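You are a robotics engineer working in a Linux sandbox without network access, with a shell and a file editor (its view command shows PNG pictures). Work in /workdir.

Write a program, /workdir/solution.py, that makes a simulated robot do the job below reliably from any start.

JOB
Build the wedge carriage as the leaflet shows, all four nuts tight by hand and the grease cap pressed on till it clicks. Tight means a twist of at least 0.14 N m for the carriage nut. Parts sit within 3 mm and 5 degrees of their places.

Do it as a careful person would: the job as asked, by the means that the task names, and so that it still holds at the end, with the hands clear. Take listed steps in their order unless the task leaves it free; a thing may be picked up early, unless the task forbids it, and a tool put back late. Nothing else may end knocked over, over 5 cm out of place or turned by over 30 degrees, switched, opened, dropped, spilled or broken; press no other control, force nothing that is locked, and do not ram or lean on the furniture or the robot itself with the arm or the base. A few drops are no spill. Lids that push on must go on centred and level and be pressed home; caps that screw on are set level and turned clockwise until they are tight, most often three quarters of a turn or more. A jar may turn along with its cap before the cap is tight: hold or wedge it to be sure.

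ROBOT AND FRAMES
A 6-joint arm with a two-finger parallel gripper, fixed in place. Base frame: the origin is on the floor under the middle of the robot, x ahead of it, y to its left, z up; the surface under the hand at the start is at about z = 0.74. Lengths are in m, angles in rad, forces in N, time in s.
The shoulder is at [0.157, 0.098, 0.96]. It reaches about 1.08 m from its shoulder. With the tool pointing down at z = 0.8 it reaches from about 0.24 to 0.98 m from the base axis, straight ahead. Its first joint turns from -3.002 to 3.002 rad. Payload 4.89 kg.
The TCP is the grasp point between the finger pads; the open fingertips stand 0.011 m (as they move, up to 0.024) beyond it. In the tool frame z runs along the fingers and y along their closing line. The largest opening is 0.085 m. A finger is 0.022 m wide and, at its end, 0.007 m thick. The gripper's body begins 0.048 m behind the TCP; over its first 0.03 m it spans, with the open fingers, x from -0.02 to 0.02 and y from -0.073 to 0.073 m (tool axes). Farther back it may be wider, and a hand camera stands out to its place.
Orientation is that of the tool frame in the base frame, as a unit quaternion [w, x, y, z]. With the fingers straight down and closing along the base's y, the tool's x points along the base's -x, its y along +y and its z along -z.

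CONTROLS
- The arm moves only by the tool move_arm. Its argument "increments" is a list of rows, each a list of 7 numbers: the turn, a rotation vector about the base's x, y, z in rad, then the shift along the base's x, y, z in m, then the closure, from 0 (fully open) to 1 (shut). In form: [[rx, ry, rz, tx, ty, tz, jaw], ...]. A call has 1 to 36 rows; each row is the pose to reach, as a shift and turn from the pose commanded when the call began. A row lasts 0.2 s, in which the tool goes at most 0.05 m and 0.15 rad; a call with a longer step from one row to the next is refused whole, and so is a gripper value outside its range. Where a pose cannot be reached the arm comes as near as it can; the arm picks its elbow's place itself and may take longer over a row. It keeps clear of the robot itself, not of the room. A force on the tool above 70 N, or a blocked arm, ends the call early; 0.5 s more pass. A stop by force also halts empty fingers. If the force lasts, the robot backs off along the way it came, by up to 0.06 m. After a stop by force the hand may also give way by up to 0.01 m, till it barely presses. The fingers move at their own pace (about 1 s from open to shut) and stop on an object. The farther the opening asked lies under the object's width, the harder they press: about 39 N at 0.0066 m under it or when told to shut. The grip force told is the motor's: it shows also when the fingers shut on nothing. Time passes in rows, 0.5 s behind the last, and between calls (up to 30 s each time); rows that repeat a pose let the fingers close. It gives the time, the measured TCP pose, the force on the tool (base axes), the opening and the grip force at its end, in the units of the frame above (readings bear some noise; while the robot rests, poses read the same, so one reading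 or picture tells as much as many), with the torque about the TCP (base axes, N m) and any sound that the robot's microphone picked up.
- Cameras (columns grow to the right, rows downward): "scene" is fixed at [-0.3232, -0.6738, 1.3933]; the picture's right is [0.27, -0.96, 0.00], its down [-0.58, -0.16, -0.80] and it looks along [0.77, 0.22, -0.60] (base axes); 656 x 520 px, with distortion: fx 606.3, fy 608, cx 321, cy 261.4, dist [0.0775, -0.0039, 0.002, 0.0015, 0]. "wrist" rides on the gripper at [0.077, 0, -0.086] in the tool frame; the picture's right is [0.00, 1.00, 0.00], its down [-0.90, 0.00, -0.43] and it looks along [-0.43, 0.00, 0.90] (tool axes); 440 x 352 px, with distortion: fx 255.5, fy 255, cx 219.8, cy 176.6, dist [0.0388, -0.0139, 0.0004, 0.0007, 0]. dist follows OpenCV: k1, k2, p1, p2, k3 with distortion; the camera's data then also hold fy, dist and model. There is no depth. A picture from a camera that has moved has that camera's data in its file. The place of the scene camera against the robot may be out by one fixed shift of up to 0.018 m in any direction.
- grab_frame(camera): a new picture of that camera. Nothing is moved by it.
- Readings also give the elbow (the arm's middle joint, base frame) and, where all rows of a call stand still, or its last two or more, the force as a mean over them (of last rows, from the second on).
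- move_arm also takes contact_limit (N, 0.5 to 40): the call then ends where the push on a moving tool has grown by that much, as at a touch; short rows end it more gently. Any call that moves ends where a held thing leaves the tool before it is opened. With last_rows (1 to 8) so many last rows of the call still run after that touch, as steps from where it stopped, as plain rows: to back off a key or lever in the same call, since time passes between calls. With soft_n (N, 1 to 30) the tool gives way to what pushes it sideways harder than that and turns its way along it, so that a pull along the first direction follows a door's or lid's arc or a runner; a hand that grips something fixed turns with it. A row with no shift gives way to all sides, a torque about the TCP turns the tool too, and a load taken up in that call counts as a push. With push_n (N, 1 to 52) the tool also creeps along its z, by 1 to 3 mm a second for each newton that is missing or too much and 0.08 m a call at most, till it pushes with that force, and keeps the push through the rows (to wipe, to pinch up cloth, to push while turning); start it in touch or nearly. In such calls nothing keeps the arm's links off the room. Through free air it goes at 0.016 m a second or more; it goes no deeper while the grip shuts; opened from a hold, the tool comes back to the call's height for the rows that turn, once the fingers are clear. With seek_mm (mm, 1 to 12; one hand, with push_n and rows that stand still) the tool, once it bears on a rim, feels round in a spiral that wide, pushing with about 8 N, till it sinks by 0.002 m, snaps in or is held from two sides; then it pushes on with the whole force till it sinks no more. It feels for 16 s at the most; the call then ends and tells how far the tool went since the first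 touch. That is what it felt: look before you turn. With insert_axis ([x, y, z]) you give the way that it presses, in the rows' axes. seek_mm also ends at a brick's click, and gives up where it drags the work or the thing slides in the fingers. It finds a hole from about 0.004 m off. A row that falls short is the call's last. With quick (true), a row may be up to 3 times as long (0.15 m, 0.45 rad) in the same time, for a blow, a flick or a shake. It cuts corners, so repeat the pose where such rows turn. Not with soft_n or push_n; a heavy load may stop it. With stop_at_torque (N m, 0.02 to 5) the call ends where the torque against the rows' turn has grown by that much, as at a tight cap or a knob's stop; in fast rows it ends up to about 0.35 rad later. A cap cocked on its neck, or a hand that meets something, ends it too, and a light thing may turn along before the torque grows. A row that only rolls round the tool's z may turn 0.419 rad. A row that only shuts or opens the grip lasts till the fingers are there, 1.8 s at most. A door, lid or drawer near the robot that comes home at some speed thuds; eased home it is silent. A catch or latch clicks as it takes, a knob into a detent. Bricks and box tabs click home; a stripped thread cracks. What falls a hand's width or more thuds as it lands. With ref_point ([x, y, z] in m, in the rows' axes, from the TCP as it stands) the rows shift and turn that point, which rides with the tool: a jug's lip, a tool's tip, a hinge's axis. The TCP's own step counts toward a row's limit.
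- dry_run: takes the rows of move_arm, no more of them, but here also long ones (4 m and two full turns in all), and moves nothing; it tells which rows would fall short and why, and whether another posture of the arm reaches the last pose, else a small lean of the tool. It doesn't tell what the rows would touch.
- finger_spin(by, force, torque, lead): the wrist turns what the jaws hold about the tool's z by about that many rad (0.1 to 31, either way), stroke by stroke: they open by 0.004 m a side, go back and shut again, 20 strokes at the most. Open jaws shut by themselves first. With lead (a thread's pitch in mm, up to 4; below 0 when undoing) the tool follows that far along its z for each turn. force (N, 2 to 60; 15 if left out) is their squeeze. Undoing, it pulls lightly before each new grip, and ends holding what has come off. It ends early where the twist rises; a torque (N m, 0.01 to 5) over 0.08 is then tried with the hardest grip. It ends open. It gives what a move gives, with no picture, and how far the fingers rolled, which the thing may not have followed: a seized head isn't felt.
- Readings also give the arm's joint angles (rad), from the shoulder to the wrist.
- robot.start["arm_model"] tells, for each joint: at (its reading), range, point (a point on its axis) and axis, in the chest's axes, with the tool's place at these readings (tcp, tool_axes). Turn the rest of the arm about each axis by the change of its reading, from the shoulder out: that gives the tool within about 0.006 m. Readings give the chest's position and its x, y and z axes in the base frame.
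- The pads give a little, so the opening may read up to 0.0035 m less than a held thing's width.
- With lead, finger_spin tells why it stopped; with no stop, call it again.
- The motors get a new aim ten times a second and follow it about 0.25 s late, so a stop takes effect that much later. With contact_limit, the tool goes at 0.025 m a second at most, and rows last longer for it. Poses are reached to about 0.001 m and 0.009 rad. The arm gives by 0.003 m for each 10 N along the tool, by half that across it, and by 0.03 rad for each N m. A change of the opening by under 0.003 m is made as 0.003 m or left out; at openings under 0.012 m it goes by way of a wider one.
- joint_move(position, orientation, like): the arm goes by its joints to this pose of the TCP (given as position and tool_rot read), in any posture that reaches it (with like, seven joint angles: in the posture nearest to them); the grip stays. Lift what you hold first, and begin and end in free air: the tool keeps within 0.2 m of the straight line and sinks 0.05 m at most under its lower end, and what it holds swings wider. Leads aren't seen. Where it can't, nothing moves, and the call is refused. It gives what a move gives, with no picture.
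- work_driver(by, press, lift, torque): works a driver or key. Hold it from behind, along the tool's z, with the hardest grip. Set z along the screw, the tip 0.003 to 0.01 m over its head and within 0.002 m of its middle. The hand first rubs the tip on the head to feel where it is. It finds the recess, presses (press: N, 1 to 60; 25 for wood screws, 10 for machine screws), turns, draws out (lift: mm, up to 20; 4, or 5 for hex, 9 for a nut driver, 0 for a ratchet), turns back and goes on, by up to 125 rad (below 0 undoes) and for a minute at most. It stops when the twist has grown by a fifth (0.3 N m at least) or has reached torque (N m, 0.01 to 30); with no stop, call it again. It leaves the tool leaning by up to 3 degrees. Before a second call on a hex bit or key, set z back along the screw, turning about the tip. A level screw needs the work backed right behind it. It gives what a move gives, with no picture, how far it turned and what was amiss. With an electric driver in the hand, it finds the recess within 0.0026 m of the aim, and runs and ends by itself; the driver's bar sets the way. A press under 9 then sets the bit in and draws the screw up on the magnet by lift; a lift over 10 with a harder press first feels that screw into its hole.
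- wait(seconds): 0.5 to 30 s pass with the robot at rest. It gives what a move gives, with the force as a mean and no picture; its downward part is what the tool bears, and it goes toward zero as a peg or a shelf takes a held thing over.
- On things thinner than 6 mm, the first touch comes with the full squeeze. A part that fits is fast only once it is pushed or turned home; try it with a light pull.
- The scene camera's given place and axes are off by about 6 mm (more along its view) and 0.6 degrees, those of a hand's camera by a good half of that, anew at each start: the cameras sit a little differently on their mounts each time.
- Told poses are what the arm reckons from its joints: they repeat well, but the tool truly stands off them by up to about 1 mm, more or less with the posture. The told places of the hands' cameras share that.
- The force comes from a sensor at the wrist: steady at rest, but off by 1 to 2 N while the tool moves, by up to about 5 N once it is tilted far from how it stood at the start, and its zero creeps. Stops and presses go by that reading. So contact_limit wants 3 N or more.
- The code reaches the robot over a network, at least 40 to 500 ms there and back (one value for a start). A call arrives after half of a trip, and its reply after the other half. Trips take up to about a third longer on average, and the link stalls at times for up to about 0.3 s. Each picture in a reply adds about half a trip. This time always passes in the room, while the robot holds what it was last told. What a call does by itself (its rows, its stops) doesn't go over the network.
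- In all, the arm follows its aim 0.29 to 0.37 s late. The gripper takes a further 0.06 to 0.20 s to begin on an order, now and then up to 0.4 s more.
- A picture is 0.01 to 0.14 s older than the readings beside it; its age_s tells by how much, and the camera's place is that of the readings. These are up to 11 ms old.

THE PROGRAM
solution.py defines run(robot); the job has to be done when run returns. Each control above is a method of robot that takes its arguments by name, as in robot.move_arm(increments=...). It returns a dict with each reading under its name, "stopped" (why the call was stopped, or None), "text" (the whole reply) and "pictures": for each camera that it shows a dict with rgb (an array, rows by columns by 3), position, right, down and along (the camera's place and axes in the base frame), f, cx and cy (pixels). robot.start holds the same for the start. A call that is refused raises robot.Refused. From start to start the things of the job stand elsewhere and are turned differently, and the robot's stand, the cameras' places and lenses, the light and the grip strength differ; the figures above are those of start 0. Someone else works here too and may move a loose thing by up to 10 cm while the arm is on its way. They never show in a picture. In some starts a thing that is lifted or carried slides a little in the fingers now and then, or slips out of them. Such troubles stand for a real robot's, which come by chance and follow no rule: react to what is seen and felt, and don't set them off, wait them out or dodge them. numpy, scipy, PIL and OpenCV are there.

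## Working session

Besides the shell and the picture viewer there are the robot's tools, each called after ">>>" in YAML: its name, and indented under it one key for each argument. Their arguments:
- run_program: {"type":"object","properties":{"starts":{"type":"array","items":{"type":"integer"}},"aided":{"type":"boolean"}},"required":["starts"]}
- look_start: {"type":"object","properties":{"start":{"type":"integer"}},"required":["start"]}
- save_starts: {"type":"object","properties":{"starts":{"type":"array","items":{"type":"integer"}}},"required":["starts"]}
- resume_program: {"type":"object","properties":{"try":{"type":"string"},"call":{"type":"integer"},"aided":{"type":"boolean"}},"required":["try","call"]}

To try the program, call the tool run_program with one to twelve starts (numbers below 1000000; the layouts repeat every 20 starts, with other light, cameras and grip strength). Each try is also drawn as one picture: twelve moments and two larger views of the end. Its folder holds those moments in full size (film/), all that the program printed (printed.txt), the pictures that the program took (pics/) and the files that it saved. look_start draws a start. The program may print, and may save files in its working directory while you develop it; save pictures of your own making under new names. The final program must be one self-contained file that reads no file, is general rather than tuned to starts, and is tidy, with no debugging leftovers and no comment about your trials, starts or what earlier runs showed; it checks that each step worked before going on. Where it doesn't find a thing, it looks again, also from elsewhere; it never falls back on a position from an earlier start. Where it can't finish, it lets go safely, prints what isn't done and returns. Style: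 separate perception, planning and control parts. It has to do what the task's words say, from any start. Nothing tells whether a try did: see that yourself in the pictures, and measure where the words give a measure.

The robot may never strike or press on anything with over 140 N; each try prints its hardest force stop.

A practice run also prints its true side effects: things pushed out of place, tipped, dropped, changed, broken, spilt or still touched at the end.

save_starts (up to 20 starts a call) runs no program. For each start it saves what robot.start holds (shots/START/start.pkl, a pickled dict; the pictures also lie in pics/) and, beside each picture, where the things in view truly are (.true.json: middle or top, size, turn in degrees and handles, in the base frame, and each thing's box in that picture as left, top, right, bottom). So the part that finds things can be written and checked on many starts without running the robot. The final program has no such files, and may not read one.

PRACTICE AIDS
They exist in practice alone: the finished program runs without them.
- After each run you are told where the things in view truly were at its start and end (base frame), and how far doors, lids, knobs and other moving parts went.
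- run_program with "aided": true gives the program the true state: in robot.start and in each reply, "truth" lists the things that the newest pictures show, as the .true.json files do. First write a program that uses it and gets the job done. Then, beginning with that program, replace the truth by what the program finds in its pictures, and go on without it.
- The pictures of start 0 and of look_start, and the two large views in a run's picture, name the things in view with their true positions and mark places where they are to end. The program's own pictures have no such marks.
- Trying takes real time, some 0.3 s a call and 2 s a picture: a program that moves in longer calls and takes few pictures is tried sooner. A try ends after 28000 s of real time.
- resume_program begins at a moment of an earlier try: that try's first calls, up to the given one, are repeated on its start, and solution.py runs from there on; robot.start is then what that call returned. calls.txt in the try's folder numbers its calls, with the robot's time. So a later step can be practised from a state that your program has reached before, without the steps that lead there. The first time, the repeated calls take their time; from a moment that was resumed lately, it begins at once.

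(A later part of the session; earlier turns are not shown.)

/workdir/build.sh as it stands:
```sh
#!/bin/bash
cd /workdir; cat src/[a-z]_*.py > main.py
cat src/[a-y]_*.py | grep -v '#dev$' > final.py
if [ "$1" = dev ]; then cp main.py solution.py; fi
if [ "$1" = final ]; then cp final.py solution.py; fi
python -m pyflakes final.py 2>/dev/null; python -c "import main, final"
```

```bash
cd /workdir && cat src/b_see.py
```

```text
# ======================================================================================
# Perception
# ======================================================================================

def finger_reach(opening):
    """How far the fingertips stand beyond the TCP at this opening."""
    link = 57 * MM
    return 24.3 * MM - link + np.sqrt(link ** 2 - (opening / 2 - 5.3 * MM) ** 2)


def finger_hulls(opening):
    """Convex pieces, in the tool's frame, that hold the fingers and their links."""
    tip, half = finger_reach(opening), opening / 2
    pieces = [[(12, half - 0.6 * MM, tip + MM), (12, half + 9 * MM, tip + MM),
               (14, half + 17 * MM, tip - 16 * MM), (14, half + 20 * MM, tip - 40 * MM),
               (12, half - 0.6 * MM, tip - 40 * MM)],
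              [(20, half - 2 * MM, tip - 42 * MM), (20, half + 26 * MM, tip - 30 * MM),
               (20, 78 * MM, -45 * MM), (20, 78 * MM, -70 * MM), (20, min(half, 22 * MM) - 2 * MM, -70 * MM)]]
    hulls = [np.array([(sign * x * MM, side * y, z) for x, y, z in piece for sign in (-1, 1)])
             for piece in pieces for side in (-1, 1)]
    return hulls + [block(0.04, 0.06, -0.05, -0.06)]


class Picture:
    """A picture of the wrist camera, with the camera's pose and the pixels' tones."""

    def __init__(self, shot, tool, mount, opening):
        self.rgb = shot["rgb"].astype(np.float32)
        self.focal = np.array([shot["f"], shot.get("fy", shot["f"])])
        self.middle = np.array([shot["cx"], shot["cy"]])
        self.dist = np.array(shot.get("dist", np.zeros(5)), float)
        self.tool = tool
        self.pose = tool @ mount
        self.free = np.zeros(self.rgb.shape[:2], np.uint8)
        self.free[3:-3, 3:-3] = 1
        self.free = self.without([carry(tool, hull) for hull in finger_hulls(opening)]).free
        self.tone = self._tones(opening)

    @property
    def place(self):
        return self.pose[:3, 3]

    def _tones(self, opening):
        """Tones against the wood's, which is told from the floor's by the fingers' grey."""
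        logs = np.log(cv2.GaussianBlur(self.rgb, (0, 0), 0.7) + 4)
        tone = np.dstack([logs[..., 0] - logs[..., 2], logs[..., 0] - logs[..., 1], logs.mean(2)])
        pads = [(0.011, side * (opening / 2 + 3 * MM), finger_reach(opening) - back)
                for side in (-1, 1) for back in np.linspace(0.008, 0.032, 12)]
        grey = np.median(sample(tone, self.project(carry(self.tool, pads))), axis=0)
        seen = tone[::3, ::3][self.free[::3, ::3] > 0]
        over = seen - grey
        woody = seen[(abs(over[:, 0] - 0.5) < 0.19) & (abs(over[:, 1] - 0.2) < 0.11) & (over[:, 2] > -0.7)]
        if len(woody) < 0.03 * len(seen):
            return tone - (grey + (0.47, 0.18, 0.27)).astype(np.float32)
        return tone - np.median(woody, axis=0)

    def project(self, points, pose=None):
        """Pixels of points; those far outside the view land outside the picture."""
        pose = self.pose if pose is None else pose
        local = (np.asarray(points) - pose[:3, 3]) @ pose[:3, :3]
        depth = np.maximum(local[..., 2], np.hypot(local[..., 0], local[..., 1]) / 1.6 + 1e-9)
        x, y = local[..., 0] / depth, local[..., 1] / depth
        k1, k2, p1, p2, k3 = self.dist
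        r2 = x * x + y * y
        gain = 1 + r2 * (k1 + r2 * (k2 + r2 * k3))
        return np.stack([x * gain + 2 * p1 * x * y + p2 * (r2 + 2 * x * x),
                         y * gain + p1 * (r2 + 2 * y * y) + 2 * p2 * x * y], -1) * self.focal + self.middle

    def shows(self, pixels):
        return sample(self.free, pixels, cv2.INTER_NEAREST) > 0

    def without(self, hulls, margin=2):
        """The same picture with what lies behind these convex pieces left out."""
        other = copy.copy(self)
        other.free = self.free.copy()
        for hull in hulls:
            outline = cv2.convexHull(np.round(self.project(hull)).astype(np.int32))
            cv2.fillConvexPoly(other.free, outline, 0)
            cv2.polylines(other.free, [outline], True, 0, 2 * margin)
        return other

    def from_tool(self):
        """The same picture with the tool's frame as the world: for what the hand holds."""
        other = copy.copy(self)
        other.pose, other.tool = inverse(self.tool) @ self.pose, np.eye(4)
        return other


def sample(image, pixels, how=cv2.INTER_LINEAR):
    """The image's values at pixels given as an array of shape (n, 2) or (n, m, 2)."""
    grid = np.asarray(pixels, np.float32)
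    values = cv2.remap(image, grid if grid.ndim == 3 else grid[None], None, how)
    return values if grid.ndim == 3 else values[0]


# ---- fitting a part's edges -----------------------------------------------------------

def outline_points(faces, pose, picture, spacing=2.5):
    """Points along the edges that show: (in the part's frame, pixels, outward normals, face)."""
    outlines = []
    for face in faces:
        pixels = picture.project(carry(pose, face.corners)).astype(np.float32)
        order = cv2.convexHull(pixels, returnPoints=False).ravel()
        outlines.append((face.corners[order], pixels[order]))
    eye = carry(inverse(pose), picture.place)
    found = []
    for index, (face, (corners, pixels)) in enumerate(zip(faces, outlines)):
        if face.mark and (eye[2] - corners[0, 2]) * (1 if corners[0, 2] > 0 else -1) < 0:
            continue
        steps = np.roll(pixels, -1, 0) - pixels
        lengths = np.linalg.norm(steps, axis=1) + 1e-6
        ends = np.cumsum(lengths)
        count = int(np.clip(ends[-1] / spacing, 12, 260))
        along = (np.arange(count) + 0.5) * ends[-1] / count
        side = np.searchsorted(ends, along)
        share = 1 - (ends[side] - along) / lengths[side]
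        points = corners[side] + share[:, None] * (np.roll(corners, -1, 0) - corners)[side]
        at = picture.project(carry(pose, points))
        normals = steps[side][:, ::-1] * (1, -1) / lengths[side, None]
        keep = np.ones(count, bool)
        for other, (_, cover) in zip(faces, outlines):
            if other is not face and not other.mark and not face.mark:
                keep &= [cv2.pointPolygonTest(cover, tuple(p), True) < -1 for p in at.tolist()]
        found.append((points[keep], at[keep], normals[keep], np.full(keep.sum(), index)))
    return [np.concatenate(column) for column in zip(*found)]


@dataclass
class Edges:
    """Where a picture has edges near a part's outline."""
    points: np.ndarray
    pixels: np.ndarray
    normals: np.ndarray
    face: np.ndarray
    tried: np.ndarray       # the face of each point that was in view
    total: int

    def errors(self, picture, pose, camera=None):
        return ((picture.project(carry(pose, self.points), camera) - self.pixels) * self.normals).sum(1)


def find_edges(faces, pose, picture, reach):
    """For each outline point, the clearest edge of the right kind within reach pixels of it."""
    points, pixels, normals, face = outline_points(faces, pose, picture)
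    total = len(points)
    inside = picture.shows(pixels - normals) & picture.shows(pixels + normals) if total else []
    points, pixels, normals, face = points[inside], pixels[inside], normals[inside], face[inside]
    if not len(points):
        return Edges(points, pixels, normals, face, face, total)
    offsets = np.arange(-reach - 1.5, reach + 1.51, 0.25)
    line = pixels[:, None] + offsets[None, :, None] * normals[:, None]
    sideways = normals[:, None, ::-1] * (1, -1)
    colour = sum(sample(picture.rgb, line + k * sideways, cv2.INTER_CUBIC) for k in (-1, 0, 1)) / 3
    tone = sum(sample(picture.tone, line + k * sideways) for k in (-0.7, 0.7)) / 2
    strength = np.linalg.norm(colour[:, 8:-2] - colour[:, 2:-8], axis=2)
    cues = np.array([f.cue for f in faces])[face]
    suits = (((tone[:, :-10] - tone[:, 10:]) * cues[:, None]).sum(2) > 0.06) | ~cues.any(1)[:, None]
    offsets = offsets[5:-5]
    before, here, after = strength[:, :-2], strength[:, 1:-1], strength[:, 2:]
    peaks = (here >= before) & (here > after) & (here > 6) & suits[:, 1:-1]
    worth = peaks * here * np.exp(-0.5 * (offsets[1:-1] / reach) ** 2)
    best, rows = worth.argmax(1), np.arange(len(points))
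    a, b, c = before[rows, best], here[rows, best], after[rows, best]
    offset = offsets[1:-1][best] + 0.125 * (a - c) / np.minimum(a - 2 * b + c, -1e-6)
    hit = worth[rows, best] > 0
    return Edges(points[hit], (pixels + offset[:, None] * normals)[hit], normals[hit], face[hit], face, total)


def nudged(pose, change, pivot=(0, 0, 0)):
    """A pose shifted by change[:3] and turned by change[3:] about a point of its own."""
    centre = carry(pose, pivot)
    axes = turn(change[3:])
    return make_pose(centre + change[:3] + axes @ (pose[:3, 3] - centre), axes @ pose[:3, :3])


def robust_solve(errors, count, softness):
    """Gauss-Newton over unknowns scaled to their expected size; far-off errors count little."""
    x = np.zeros(count)
    for _ in range(4):
        now = errors(x)
        slope = np.column_stack([(errors(x + 1e-3 * step) - now) / 1e-3 for step in np.eye(count)])
        weight = 1 / (1 + (now / softness) ** 2)
        x -= np.linalg.solve(slope.T @ (slope * weight[:, None]) + np.eye(count), slope.T @ (weight * now) + x)
    return x


@dataclass
class Fit:
    pose: np.ndarray
    match: float        # the share of the outline in view that lies on edges
    worst: float        # the same for the face that does worst
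    seen: float         # the share of the outline that is in view
    points: int         # how many points of it are

    @property
    def worth(self):
        return (0.7 * self.match + 0.3 * self.worst) * min(1.0, 0.4 + self.seen, 0.5 + self.points / 70)


def fit_shape(faces, pose, pictures, spread, reaches=(6, 3, 1.5, 1.5)):
    """Moves a pose till the outline lies on the edges; spread says how free its six axes are."""
    spread = np.asarray(spread, float)
    free = np.diag(spread)[:, spread > 0]
    pivot = faces[0].corners.mean(0)
    start, change = pose, np.zeros(free.shape[1])
    for reach in reaches:
        edges = [find_edges(faces, pose, picture, reach) for picture in pictures]

        def errors(x):
            tried = nudged(start, free @ (change + x), pivot)
            return np.concatenate([e.errors(p, tried) for e, p in zip(edges, pictures)] + [change + x])

        change = change + robust_solve(errors, len(change), max(0.35, reach / 4))
        pose = nudged(start, free @ change, pivot)
    good = np.concatenate([e.face[abs(e.errors(p, pose)) < 0.9] for e, p in zip(edges, pictures)])
    tried = np.concatenate([e.tried for e in edges])
    shares = [np.sum(good == k) / np.sum(tried == k) for k in set(tried) if np.sum(tried == k) >= 8]
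    return Fit(pose, len(good) / max(len(tried), 1), min(shares, default=0.0),
               len(tried) / max(sum(e.total for e in edges), 1), len(tried))


def fit_mount(plate, pictures):
    """The camera's true pose on the hand, and the plate's, from pictures of the plate."""
    mount = inverse(pictures[0].tool) @ pictures[0].pose
    spread = np.array([0.01, 0.01, 0.004, 0, 0, 0.05, 0.01, 0.01, 0.01, 0.02, 0.02, 0.02])
    for reach in (8, 5, 3, 1.5, 1.5):
        edges = [find_edges(PLATE.faces, plate, picture, reach) for picture in pictures]

        def errors(x):
            there, camera = nudged(plate, (x * spread)[:6]), nudged(mount, (x * spread)[6:])
            return np.concatenate([e.errors(p, there, p.tool @ camera) for e, p in zip(edges, pictures)])

        change = robust_solve(errors, 12, max(0.35, reach / 3)) * spread
        plate, mount = nudged(plate, change[:6]), nudged(mount, change[6:])
        for picture in pictures:
            picture.pose = picture.tool @ mount
    good = sum(np.sum(abs(e.errors(p, plate)) < 0.9) for e, p in zip(edges, pictures))
    return mount, plate, good / sum(len(e.tried) for e in edges)


# ---- maps of the bench ----------------------------------------------------------------

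def ramp(value, low, high):
    return np.clip((value - low) / (high - low), 0, 1)


def colours(tone):
    """How much each pixel is of each colour, from 0 to 1."""
    warmth, redness, lightness = tone[..., 0], tone[..., 1], tone[..., 2]
    lit = ramp(lightness, -1.5, -1.0)
    red = ramp(redness, 0.25, 0.45)
    return {"blue": ramp(-warmth, 0.5, 0.62),
            "grey": ramp(-warmth, 0.14, 0.34) * lit,
            "white": ramp(-warmth, 0.2, 0.34) * ramp(lightness, 0.1, 0.4),
            "red": red,
            "gold": ramp(warmth, 0.16, 0.36) * (1 - red) * lit,
            "wood": ramp(-abs(warmth), -0.22, -0.13) * (1 - red) * lit,
            "dark": ramp(-lightness, 0.6, 1.2)}


class TopView:
    """Pictures laid over each other on one level, so that what lies on that level is sharp."""

    def __init__(self, pictures, centre, half, z, cell):
        self.z, self.cell = z, cell
        self.corner, self.size = np.asarray(centre[:2]) - half, int(2 * half / cell)
        total = {name: np.zeros((self.size, self.size), np.float32) for name in colours(np.zeros(3))}
        weights = np.zeros((self.size, self.size), np.float32)
        for picture in pictures:
            reach = 1.5 * (picture.place[2] - z)
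            low, high = (np.clip((picture.place[:2] + side * reach - self.corner) / cell, 0, self.size).astype(int)
                         for side in SIDES)
            if (high - low).min() < 2:
                continue
            area = np.s_[low[1]:high[1], low[0]:high[0]]
            points = self.place_of(*np.mgrid[area])
            pixels, distance = picture.project(points), np.linalg.norm(points - picture.place, axis=2)
            weight = picture.shows(pixels) * (0.3 / distance) ** 4
            weights[area] += weight
            for name, value in colours(sample(picture.tone, pixels)).items():
                total[name][area] += weight * value
        self.maps = {name: np.float16(value / (weights + 1e-12)) for name, value in total.items()}

    def place_of(self, row, column):
        return np.stack([self.corner[0] + column * self.cell, self.corner[1] + row * self.cell, self.z + 0.0 * row], -1)

    def places(self, every=1):
        return self.place_of(*np.mgrid[:self.size:every, :self.size:every])

    def footprint(self, hulls, yaw):
        """For a square of cells about their origin, how far each is from these convex pieces."""
        half = int((max(np.hypot(*h[:, :2].T).max() for h in hulls) + 0.014) / self.cell) + 1
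        outside = np.ones((2 * half + 1, 2 * half + 1), np.uint8)
        for hull in hulls:
            cells = carry(flat_pose(0, 0, 0, yaw), hull)[:, :2] / self.cell + half
            cv2.fillConvexPoly(outside, cv2.convexHull(np.round(cells * 16).astype(np.int32)), 0, shift=4)
        return ndimage.distance_transform_edt(outside) * self.cell

    def mean(self, colour, mask, against=None):
        """Round each cell, how much of a mask is of this colour, less that of another mask."""
        kernel = mask / mask.sum() - (0 if against is None else against / against.sum())
        return cv2.filter2D(np.float32(self.maps[colour]), -1, np.float32(kernel), borderType=cv2.BORDER_CONSTANT)

    def peaks(self, scores_for, yaws, least, distance, most):
        """(score, place, yaw) where the best of several yaws' scores peaks, best first and no two close."""
        best, best_yaw = np.zeros((2, self.size, self.size), np.float32)
        for yaw in yaws:
            scores = scores_for(yaw)
            best_yaw[scores > best] = yaw
            np.maximum(best, scores, out=best)
        found = []
        while best.max() > least and len(found) < most:
            row, column = np.unravel_index(best.argmax(), best.shape)
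            found.append((float(best[row, column]), self.place_of(row, column), float(best_yaw[row, column])))
            cv2.circle(best, (int(column), int(row)), int(distance / self.cell), 0, -1)
        return found

    def contrast(self, hulls, colour, yaw):
        """Round each cell, how much more a footprint is of this colour than what surrounds it."""
        away = self.footprint(hulls, yaw)
        return self.mean(colour, away == 0, (away > 0.003) & (away < 0.011))
```

```bash
cd /workdir && cat src/c_find.py; free -m; nproc
```

```text
# ---- finding things -------------------------------------------------------------------

class Layout:
    """What is known of the bench."""

    def __init__(self):
        self.plate = self.board = self.leaflet = None
        self.loose = []
        self.filled = []
        self.bench = None       # a top view that tells where the bench is

    @property
    def fitted(self):
        return [Thing(slot.kind, self.plate.pose @ slot.pose) for slot in self.filled]

    @property
    def fixtures(self):
        return [thing for thing in (self.plate, self.board, self.leaflet) if thing] + self.fitted

    def solids(self, without=None):
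        things = [thing for thing in self.fixtures + self.loose if thing is not without]
        return [box(4, 4, BENCH_Z - 0.2, BENCH_Z)] + [solid for thing in things for solid in thing.solids]

    def wanted(self, kind):
        return sum(slot.kind is kind and slot not in self.filled for slot in SLOTS)

    def bears(self, places, level):
        """Whether a part can rest on this level at these places."""
        points = np.concatenate([places[..., :2], np.full_like(places[..., :1], BENCH_Z + 5 * MM)], -1)

        def over(thing, margin):
            if thing is None:
                return np.zeros(points.shape[:-1], bool)
            return np.min([solid.distances(points) for solid in thing.solids[:2]], 0) < margin

        if level == RACK_TOP:
            return over(self.board, 0) | (self.board is None)
        if level == BOARD_TOP:
            return over(self.board, 0.002) | over(self.plate, 0.002)
        return ~(over(self.board, -0.004) | over(self.plate, -0.004) | over(self.leaflet, 0.003))


def overlaps(thing, others):
    return any(solid.distances(a.middle) < 1.5 * MM
               for other in others for a, b in ((thing, other), (other, thing)) for solid in b.solids)


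class Sight:
    """Some pictures of an area of the bench, and what can be found in them."""

    def __init__(self, pictures, centre, half, cell):
        self.pictures, self.centre, self.half, self.cell = pictures, centre, half, cell
        self._views = {}

    def view(self, height, coarse=1):
        cell = self.cell * coarse
        key = round(height / (4 * cell)), coarse
        if key not in self._views:
            self._views[key] = TopView(self.pictures, self.centre, self.half, BENCH_Z + key[0] * 4 * cell, cell)
        return self._views[key]

    def nearest(self, place, count):
        """The pictures that show a place best."""
        showing = [p for p in self.pictures if p.shows(p.project([place]))[0]]
        return sorted(showing, key=lambda p: np.linalg.norm(p.place - place))[:count]

    def plate(self):
        view, hulls = self.view(PLATE_TOP, 3), [face.corners for face in PLATE.faces[:2]]
        scores = functools.partial(view.contrast, hulls, "blue")
        for _, place, yaw in view.peaks(scores, np.arange(0, 360, 6) * DEG, 0.3, 0.1, 4):
            for picture in self.nearest(place, 3):
                fit = fit_shape(PLATE.faces, flat_pose(*place[:2], BENCH_Z, yaw), [picture],
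                                (0.02, 0.02, 0.005, 0.01, 0.01, 0.1), (14, 9, 5, 3, 2))
                if fit.match > 0.6 and fit.seen > 0.5:
                    return Thing(PLATE, flat_pose(*fit.pose[:2, 3], BENCH_Z, bearing(fit.pose[:, 0])))
        return None

    def leaflet(self):
        """Told by its foot: a strip of paper with wood before it and at both ends."""
        view, yaws = self.view(0, 3), np.arange(0, 360, 4) * DEG
        strips = ([block(0.41, 0.012, 0, 0, 0, 0.01)], [block(0.41, 0.01, 0, 0, 0, -0.009)],
                  [block(0.02, 0.02, 0, 0, x, 0.0) for x in (-0.235, 0.235)])

        def scores(yaw):
            paper, before, ends = [view.footprint(strip, yaw) == 0 for strip in strips]
            return view.mean("white", paper) * view.mean("wood", before) * view.mean("wood", ends)

        fits = [fit_shape(LEAFLET.faces, flat_pose(*place[:2], BENCH_Z, yaw), self.nearest(place, 6),
                          (0.02, 0.02, 0, 0, 0, 0.1), (16, 10, 6, 3, 2))
                for _, place, yaw in view.peaks(scores, yaws, 0.1, 0.03, 5) if self.nearest(place, 1)]
        fits = [fit for fit in fits if fit.match > 0.5]
        return Thing(LEAFLET, max(fits, key=lambda fit: fit.match).pose) if fits else None

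    def board(self, shims):
        """Told by a shim on its rack."""
        poses = [shim.pose @ inverse(flat_pose(*rack, RACK_TOP, yaw))
                 for shim in shims for rack in RACKS for yaw in (-np.pi / 2, np.pi / 2)]
        fits = [fit_shape(BOARD.faces, pose, self.nearest(pose[:3, 3], 6), (0.003, 0.003, 0.001, 0, 0, 0.02),
                          (3, 2, 1.5)) for pose in poses if self.nearest(pose[:3, 3], 1)]
        best = max(fits, key=lambda fit: fit.match, default=None)
        return Thing(BOARD, best.pose) if best and best.match > 0.6 else None

    def parts(self, kind, layout, tilts):
        """Whatever else looks like a part of this kind that rests with one of these tilts, the likest first."""
        others = [thing for thing in layout.fixtures + layout.loose if (thing.kind, kind) != (BOARD, WASHER)]
        found = []
        for tilt in tilts:
            rest = resting(kind, tilt)
            hulls = [carry(rest, solid.corners) for solid in kind.body]
            lying = abs(rest[2, 2]) < 0.9
            yaws = np.arange(0, 180, 6 if kind.is_bar else 15) * DEG if kind.is_bar or lying else [0.0]
            height = np.vstack(hulls)[:, 2].max() * (0.7 if lying else 1)
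            for level in [0.0, BOARD_TOP] + [RACK_TOP] * (kind in (SHIM, WASHER)):
                view = self.view(level + height, 2 if kind.is_bar else 1)
                allowed = cv2.resize(np.float32(layout.bears(view.places(3), level)), (view.size, view.size))
                peaks = view.peaks(lambda yaw: view.contrast(hulls, kind.colour, yaw) * allowed, yaws, 0.15, kind.width, 16)
                for score, place, yaw in peaks:
                    ground = flat_pose(*place[:2], BENCH_Z + level, yaw)
                    if not overlaps(Thing(kind, ground @ rest), others) and len(self.nearest(place, 2)) == 2:
                        found.append(self._fitted(kind, ground, rest, self.nearest(place, 4), score))
        kept = []
        for thing in sorted(found, key=lambda thing: -thing.worth):
            if not overlaps(thing, others + kept):
                kept.append(thing)
        return kept

    @staticmethod
    def _fitted(kind, ground, rest, pictures, score):
        lying = abs(rest[2, 2]) < 0.9
        two_ways = kind is KEEPER or lying and kind in (BUSH, CAP)
        spread = (0.003, 0.003, 0.0007, 0, 0, 0.2 if kind.period or lying else 0)
        reaches = (6, 3, 1.5, 1.5) if kind.width > 0.025 or lying else (3, 2, 1.5)
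        starts = [ground @ flat_pose(0, 0, 0, extra) @ rest
                  for extra in ((0, np.pi) if two_ways else (0, np.pi / 6) if kind is NUT else (0,))]
        fit = max((fit_shape(Thing(kind, rest).faces, start, pictures, spread, reaches) for start in starts),
                  key=lambda fit: fit.worth)
        return Thing(kind, shifted(fit.pose, UP * (starts[0] - fit.pose)[2, 3]), 0.8 * fit.worth + 0.2 * score)

    def again(self, guess):
        """A part that rests askew or half in its place, near where it was left."""
        tilt = 0.05 * guess.kind.is_bar
        fit = fit_shape(plain(guess.faces), guess.pose, self.pictures, (0.003, 0.003, 0.002, tilt, tilt, tilt))
        return Thing(guess.kind, fit.pose, 0.85 * fit.worth)

    def take_stock(self, layout):
        """Enters in the layout what lies on the bench."""
        layout.bench = self.view(0, 3)
        layout.leaflet = self.leaflet() or layout.leaflet
        layout.loose = []
        for kind in (SHIM, KEEPER, PAD, SPACER, WASHER, BUSH, NUT, CAP, DOWEL):
            if layout.wanted(kind):
                found = self.parts(kind, layout, (0.0,) + kind.toppled)
                note("  ", kind.name, " ".join(f"{'' if t.upright else 'L'}{t.worth:.2f}({t.middle[0]:.3f},{t.middle[1]:.3f},{t.middle[2]:.3f})" for t in found[:layout.wanted(kind) + 2]))  #dev
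                if kind is SHIM:
                    layout.board = self.board(found[:2]) or layout.board
                layout.loose += [thing for thing in found[:layout.wanted(kind)] if thing.worth > 0.45]


def plain(faces):
    """The same faces for any background."""
    return [Face(face.corners, ANY, face.mark) for face in faces]


def held_fit(held, picture, reaches=(4, 2, 1.5, 1.5)):
    """Where a picture shows the part between the fingers. Only a bar shows how it is tilted."""
    picture, kind = picture.from_tool(), held.kind
    if kind.is_bar:
        return fit_shape(plain(kind.faces), held.pose, [picture], (0.004, 0.0004, 0.004, 0.004, 0.06, 0.004), reaches)
    picture.free = np.ones_like(picture.free)
    return fit_shape(plain(kind.faces), held.pose, [picture], (0.003, 0.0004, 0.0005, 0, 0, 0.1 * (kind is NUT)), reaches)


def image_shift(held, pose, picture):
    """By how many pixels a held part's corners move, on average, if it takes this pose."""
    corners, picture = held.kind.faces[0].corners, picture.from_tool()
    steps = picture.project(carry(pose, corners)) - picture.project(carry(held.pose, corners))
    return np.linalg.norm(steps, axis=1).mean() if held.kind.is_bar else np.linalg.norm(steps.mean(0))
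               total        used        free      shared  buff/cache   available
Mem:            3984         332        3441          13         432        3652
Swap:              0           0           0
2
```

```bash
cd /workdir && ./build.sh dev && cat n.sh && cat resume.txt && df -h . | tail -1 && du -sh runs
```

```text
#!/bin/bash
grep -v "  move" /workdir/runs/$1*/notes.txt | cut -c1-${2:-200}
runs/017_start200/dev/vda        252G  3.1G   79G   4% /
1.6G	runs
```

>>> run_program:
  starts: [208,210,213,214,215,216]

```text
start 208: the program ran to its end; ended at 1934 s after 709 calls; force stops 0; side effects: none; picture: runs/019_start208/film.png
truly, at the start (base frame, m): carriage plate middle [0.519, -0.559, 0.769], turned 121.0 degrees; wear pad middle [0.659, -0.451, 0.746], turned -132.0 degrees; dowel pin middle [0.506, -0.767, 0.754], turned 0.0 degrees; brass shim middle [0.32, -0.766, 0.763], turned -45.0 degrees; spacer bar middle [0.433, -0.355, 0.749], turned -65.0 degrees; keeper bar middle [0.825, -0.221, 0.745], turned -147.0 degrees; thick washer middle [0.303, -0.63, 0.764], turned -135.0 degrees; thick washer middle [0.264, -0.67, 0.764], turned -135.0 degrees; wear pad middle [0.877, -0.512, 0.746], turned 127.0 degrees; dowel pin middle [0.175, -0.598, 0.754], turned 145.0 degrees; brass shim middle [0.358, -0.804, 0.763], turned -45.0 degrees; spacer bar middle [0.555, -0.331, 0.749], turned -134.0 degrees; keeper bar middle [0.71, -0.236, 0.745], turned -123.0 degrees; thick washer middle [0.224, -0.709, 0.764], turned -135.0 degrees; thick washer middle [0.184, -0.749, 0.764], turned -135.0 degrees; flanged bush middle [0.379, -0.631, 0.756], turned 86.0 degrees
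truly, at the end (base frame, m): carriage plate middle [0.519, -0.559, 0.769], turned 121.0 degrees; wear pad middle [0.503, -0.484, 0.757], turned 121.0 degrees; brass shim middle [0.484, -0.453, 0.757], turned -59.0 degrees; spacer bar middle [0.596, -0.638, 0.766], turned 121.0 degrees; keeper bar middle [0.592, -0.632, 0.78], turned -59.0 degrees; thick washer middle [0.525, -0.429, 0.787], turned -120.0 degrees; thick washer middle [0.443, -0.478, 0.787], turned -103.0 degrees; wear pad middle [0.577, -0.608, 0.757], turned -59.0 degrees; brass shim middle [0.596, -0.639, 0.757], turned -59.0 degrees; spacer bar middle [0.485, -0.454, 0.766], turned 121.0 degrees; keeper bar middle [0.489, -0.46, 0.78], turned 121.0 degrees; thick washer middle [0.637, -0.614, 0.787], turned -104.0 degrees; flanged bush middle [0.455, -0.598, 0.752], turned 121.0 degrees; carriage nut middle [0.443, -0.478, 0.795], turned 24.0 degrees; carriage nut middle [0.525, -0.429, 0.795], turned 87.0 degrees; carriage nut middle [0.637, -0.614, 0.795], turned -153.0 degrees
the spacer bar isn't home
the keeper bar isn't home
The wedge carriage is built.

start 210: the program ran to its end; ended at 2057 s after 1230 calls; force stops 0; side effects: none; picture: runs/019_start210/film.png
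truly, at the start (base frame, m): carriage plate middle [0.544, -0.423, 0.769], turned -147.0 degrees; wear pad middle [1.003, -0.358, 0.746], turned 160.0 degrees; dowel pin middle [0.353, -0.885, 0.754], turned 139.0 degrees; brass shim middle [0.426, -0.73, 0.763], turned -45.0 degrees; spacer bar middle [0.741, -0.523, 0.749], turned -173.0 degrees; keeper bar middle [0.785, -0.207, 0.745], turned -122.0 degrees; thick washer middle [0.409, -0.595, 0.764], turned -135.0 degrees; thick washer middle [0.37, -0.634, 0.764], turned -135.0 degrees; wear pad middle [0.839, -0.447, 0.746], turned -176.0 degrees; dowel pin middle [0.323, -0.852, 0.754], turned -178.0 degrees; brass shim middle [0.465, -0.769, 0.763], turned -45.0 degrees; spacer bar middle [0.7, -0.24, 0.749], turned 34.0 degrees; keeper bar middle [0.88, -0.099, 0.745], turned 39.0 degrees; thick washer middle [0.33, -0.674, 0.764], turned -135.0 degrees; thick washer middle [0.291, -0.713, 0.764], turned -135.0 degrees; flanged bush middle [0.605, -0.595, 0.751], turned -54.0 degrees
truly, at the end (base frame, m): carriage plate middle [0.544, -0.423, 0.769], turned -147.0 degrees; wear pad middle [0.591, -0.362, 0.757], turned -147.0 degrees; keeper bar middle [0.615, -0.347, 0.78], turned 33.0 degrees; thick washer middle [0.414, -0.42, 0.787], turned -125.0 degrees; thick washer middle [0.647, -0.383, 0.787], turned -126.0 degrees; wear pad middle [0.47, -0.441, 0.757], turned -147.0 degrees; spacer bar middle [0.44, -0.461, 0.766], turned 33.0 degrees; keeper bar middle [0.447, -0.456, 0.78], turned -147.0 degrees; thick washer middle [0.502, -0.574, 0.752], turned -179.0 degrees; thick washer middle [0.595, -0.302, 0.787], turned 10.0 degrees; flanged bush middle [0.605, -0.595, 0.751], turned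 -54.0 degrees; carriage nut middle [0.344, -0.483, 0.745], turned -85.0 degrees; carriage nut middle [0.256, -0.563, 0.745], turned -1.0 degrees; carriage nut middle [0.231, -0.61, 0.745], turned 121.0 degrees; carriage nut middle [0.166, -0.742, 0.745], turned -4.0 degrees; grease cap middle [0.275, -0.871, 0.746], turned 161.0 degrees
the dowel pin has shifted in the fingers
the dowel pin has shifted in the fingers
the brass shim has slipped out of the fingers
the washer has slipped out of the fingers
the washer has slipped out of the fingers
no washer was found
no washer was found
no washer was found
no washer was found
no washer was found
no washer was found
Not done: washer, nut, nut, nut, nut, flanged bush, grease cap

start 213: the program ran to its end; ended at 1849 s after 667 calls; force stops 0; side effects: none; picture: runs/019_start213/film.png
truly, at the start (base frame, m): carriage plate middle [0.612, -0.42, 0.769], turned -135.0 degrees; wear pad middle [0.898, -0.217, 0.746], turned 152.0 degrees; dowel pin middle [0.74, -0.54, 0.754], turned -20.0 degrees; brass shim middle [0.474, -0.681, 0.763], turned -44.0 degrees; spacer bar middle [0.848, -0.398, 0.749], turned -35.0 degrees; keeper bar middle [0.763, -0.247, 0.745], turned -50.0 degrees; thick washer middle [0.455, -0.545, 0.764], turned -134.0 degrees; thick washer middle [0.416, -0.586, 0.764], turned -134.0 degrees; wear pad middle [0.954, -0.271, 0.746], turned -27.0 degrees; dowel pin middle [0.478, -0.829, 0.745], turned -106.0 degrees; brass shim middle [0.513, -0.718, 0.763], turned -44.0 degrees; spacer bar middle [0.665, -0.171, 0.749], turned 83.0 degrees; keeper bar middle [0.838, -0.084, 0.745], turned -175.0 degrees; thick washer middle [0.377, -0.626, 0.764], turned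 -134.0 degrees; thick washer middle [0.338, -0.666, 0.764], turned -134.0 degrees; flanged bush middle [0.382, -0.364, 0.751], turned -66.0 degrees
truly, at the end (base frame, m): carriage plate middle [0.612, -0.42, 0.769], turned -135.0 degrees; wear pad middle [0.645, -0.351, 0.757], turned 45.0 degrees; keeper bar middle [0.524, -0.473, 0.78], turned -135.0 degrees; thick washer middle [0.705, -0.36, 0.787], turned -112.0 degrees; wear pad middle [0.543, -0.453, 0.757], turned -135.0 degrees; keeper bar middle [0.665, -0.332, 0.78], turned 45.0 degrees; thick washer middle [0.552, -0.513, 0.787], turned -105.0 degrees; thick washer middle [0.637, -0.292, 0.787], turned -105.0 degrees; flanged bush middle [0.665, -0.473, 0.752], turned -141.0 degrees; carriage nut middle [0.551, -0.512, 0.795], turned -21.0 degrees; carriage nut middle [0.637, -0.292, 0.795], turned 162.0 degrees; carriage nut middle [0.704, -0.36, 0.795], turned 159.0 degrees; grease cap middle [0.639, -0.499, 0.767], turned 115.0 degrees; leaflet middle [0.874, -0.621, 0.873], turned -132.0 degrees; carriage parts board middle [0.43, -0.639, 0.755], turned -134.0 degrees
the wear pad can't be taken where it lies
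The wedge carriage is built.

start 214: the program ran to its end; ended at 1236 s after 723 calls; force stops 0; side effects: none; picture: runs/019_start214/film.png
truly, at the start (base frame, m): carriage plate middle [0.591, 0.002, 0.769], turned -103.0 degrees; wear pad middle [0.655, 0.364, 0.746], turned -132.0 degrees; dowel pin middle [0.714, -0.17, 0.754], turned 38.0 degrees; brass shim middle [0.618, -0.315, 0.763], turned 0.0 degrees; spacer bar middle [0.405, -0.059, 0.749], turned -167.0 degrees; keeper bar middle [0.448, 0.253, 0.745], turned -180.0 degrees; thick washer middle [0.51, -0.231, 0.764], turned -90.0 degrees; thick washer middle [0.51, -0.287, 0.764], turned -90.0 degrees; wear pad middle [0.634, 0.252, 0.746], turned 99.0 degrees; dowel pin middle [0.413, -0.461, 0.754], turned 129.0 degrees; brass shim middle [0.672, -0.315, 0.763], turned 0.0 degrees; spacer bar middle [0.528, 0.255, 0.749], turned 5.0 degrees; keeper bar middle [0.577, 0.46, 0.745], turned 91.0 degrees; thick washer middle [0.51, -0.343, 0.764], turned -90.0 degrees; thick washer middle [0.51, -0.399, 0.764], turned -90.0 degrees; flanged bush middle [0.574, -0.45, 0.756], turned 172.0 degrees
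truly, at the end (base frame, m): carriage plate middle [0.591, 0.002, 0.769], turned -103.0 degrees; wear pad middle [0.583, 0.077, 0.757], turned -103.0 degrees; dowel pin middle [0.714, -0.17, 0.754], turned 38.0 degrees; brass shim middle [0.618, -0.315, 0.763], turned 0.0 degrees; spacer bar middle [0.405, -0.059, 0.749], turned -167.0 degrees; keeper bar middle [0.448, 0.253, 0.745], turned -180.0 degrees; thick washer middle [0.51, -0.287, 0.764], turned -90.0 degrees; wear pad middle [0.635, 0.251, 0.755], turned 82.0 degrees; dowel pin middle [0.413, -0.461, 0.754], turned 129.0 degrees; brass shim middle [0.672, -0.315, 0.763], turned 0.0 degrees; spacer bar middle [0.528, 0.255, 0.749], turned 5.0 degrees; keeper bar middle [0.577, 0.46, 0.745], turned 91.0 degrees; thick washer middle [0.51, -0.343, 0.764], turned -90.0 degrees; thick washer middle [0.51, -0.399, 0.764], turned -90.0 degrees; flanged bush middle [0.574, -0.45, 0.756], turned 172.0 degrees; carriage nut middle [0.388, -0.375, 0.745], turned 103.0 degrees
the wear pad has slipped out of the fingers
no wear pad was found
no wear pad was found
no wear pad was found
no wear pad was found
no wear pad was found
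Not done: wear pad, dowel pin, dowel pin, brass shim, brass shim, spacer bar, spacer bar, keeper bar, keeper bar, washer, washer, washer, washer, nut, nut, nut, nut, flanged bush, grease cap

start 215: the program ran to its end; ended at 679 s after 328 calls; force stops 0; side effects: none; picture: runs/019_start215/film.png
truly, at the start (base frame, m): carriage plate middle [0.551, -0.524, 0.769], turned 127.0 degrees; wear pad middle [0.695, -0.156, 0.746], turned -151.0 degrees; dowel pin middle [0.433, -0.605, 0.754], turned -179.0 degrees; brass shim middle [0.356, -0.731, 0.763], turned -45.0 degrees; spacer bar middle [0.488, -0.324, 0.749], turned -49.0 degrees; keeper bar middle [0.953, -0.355, 0.745], turned -16.0 degrees; thick washer middle [0.339, -0.595, 0.764], turned -135.0 degrees; thick washer middle [0.299, -0.634, 0.764], turned -135.0 degrees; wear pad middle [0.846, -0.507, 0.746], turned -150.0 degrees; dowel pin middle [0.526, -0.765, 0.754], turned 25.0 degrees; brass shim middle [0.394, -0.769, 0.763], turned -45.0 degrees; spacer bar middle [0.64, -0.314, 0.749], turned -18.0 degrees; keeper bar middle [0.905, -0.178, 0.745], turned 150.0 degrees; thick washer middle [0.259, -0.674, 0.764], turned -135.0 degrees; thick washer middle [0.22, -0.714, 0.764], turned -135.0 degrees; flanged bush middle [0.323, -0.436, 0.751], turned 83.0 degrees
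truly, at the end (base frame, m): carriage plate middle [0.551, -0.524, 0.769], turned 127.0 degrees; spacer bar middle [0.488, -0.324, 0.749], turned -49.0 degrees; keeper bar middle [0.953, -0.355, 0.745], turned -16.0 degrees; thick washer middle [0.339, -0.595, 0.764], turned -135.0 degrees; thick washer middle [0.299, -0.634, 0.764], turned -135.0 degrees; brass shim middle [0.45, -0.662, 0.756], turned -47.0 degrees; spacer bar middle [0.64, -0.314, 0.749], turned -18.0 degrees; keeper bar middle [0.905, -0.178, 0.745], turned 150.0 degrees; thick washer middle [0.259, -0.674, 0.764], turned -135.0 degrees; thick washer middle [0.22, -0.714, 0.764], turned -135.0 degrees; flanged bush middle [0.323, -0.436, 0.751], turned 83.0 degrees; carriage nut middle [0.314, -0.506, 0.745], turned -24.0 degrees; carriage nut middle [0.204, -0.555, 0.745], turned 12.0 degrees; carriage nut middle [0.218, -0.633, 0.759], turned -135.0 degrees; carriage nut middle [0.113, -0.655, 0.745], turned -93.0 degrees; grease cap middle [0.158, -0.777, 0.746], turned 55.0 degrees
the brass shim has slipped out of the fingers
the brass shim isn't between the fingers as it should be
the brass shim isn't between the fingers as it should be
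the brass shim isn't between the fingers as it should be
the brass shim isn't between the fingers as it should be
the brass shim isn't between the fingers as it should be
Not done: brass shim, spacer bar, spacer bar, keeper bar, keeper bar, washer, washer, washer, washer, nut, nut, nut, nut, flanged bush, grease cap

start 216: the program ran to its end; ended at 1918 s after 692 calls; force stops 0; side effects: none; picture: runs/019_start216/film.png
truly, at the start (base frame, m): carriage plate middle [0.456, -0.484, 0.769], turned -135.0 degrees; wear pad middle [0.49, -0.228, 0.746], turned 153.0 degrees; dowel pin middle [0.552, -0.645, 0.754], turned -153.0 degrees; brass shim middle [0.303, -0.741, 0.763], turned -47.0 degrees; spacer bar middle [0.802, -0.307, 0.749], turned -122.0 degrees; keeper bar middle [0.628, -0.168, 0.745], turned -152.0 degrees; thick washer middle [0.29, -0.605, 0.764], turned -137.0 degrees; thick washer middle [0.25, -0.643, 0.764], turned -137.0 degrees; wear pad middle [0.713, -0.413, 0.746], turned -116.0 degrees; dowel pin middle [0.152, -0.53, 0.754], turned -165.0 degrees; brass shim middle [0.34, -0.78, 0.763], turned -47.0 degrees; spacer bar middle [0.616, -0.291, 0.749], turned 53.0 degrees; keeper bar middle [0.771, -0.073, 0.745], turned -166.0 degrees; thick washer middle [0.209, -0.681, 0.764], turned -137.0 degrees; thick washer middle [0.168, -0.72, 0.764], turned -137.0 degrees; flanged bush middle [0.386, -0.628, 0.756], turned -49.0 degrees
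truly, at the end (base frame, m): carriage plate middle [0.456, -0.484, 0.769], turned -135.0 degrees; wear pad middle [0.489, -0.416, 0.757], turned -135.0 degrees; spacer bar middle [0.515, -0.391, 0.766], turned -135.0 degrees; keeper bar middle [0.509, -0.397, 0.78], turned 45.0 degrees; thick washer middle [0.481, -0.357, 0.787], turned -113.0 degrees; wear pad middle [0.388, -0.518, 0.757], turned -135.0 degrees; keeper bar middle [0.368, -0.538, 0.78], turned -135.0 degrees; thick washer middle [0.396, -0.577, 0.787], turned -92.0 degrees; thick washer middle [0.549, -0.424, 0.787], turned -92.0 degrees; flanged bush middle [0.509, -0.538, 0.752], turned -150.0 degrees; carriage nut middle [0.396, -0.577, 0.795], turned -21.0 degrees; carriage nut middle [0.549, -0.424, 0.795], turned -139.0 degrees; carriage nut middle [0.481, -0.356, 0.795], turned -135.0 degrees; grease cap middle [0.484, -0.563, 0.767], turned -171.0 degrees; leaflet middle [0.675, -0.724, 0.873], turned -141.0 degrees; carriage parts board middle [0.262, -0.697, 0.755], turned -137.0 degrees
the keeper bar has slipped out of the fingers
The wedge carriage is built.
```

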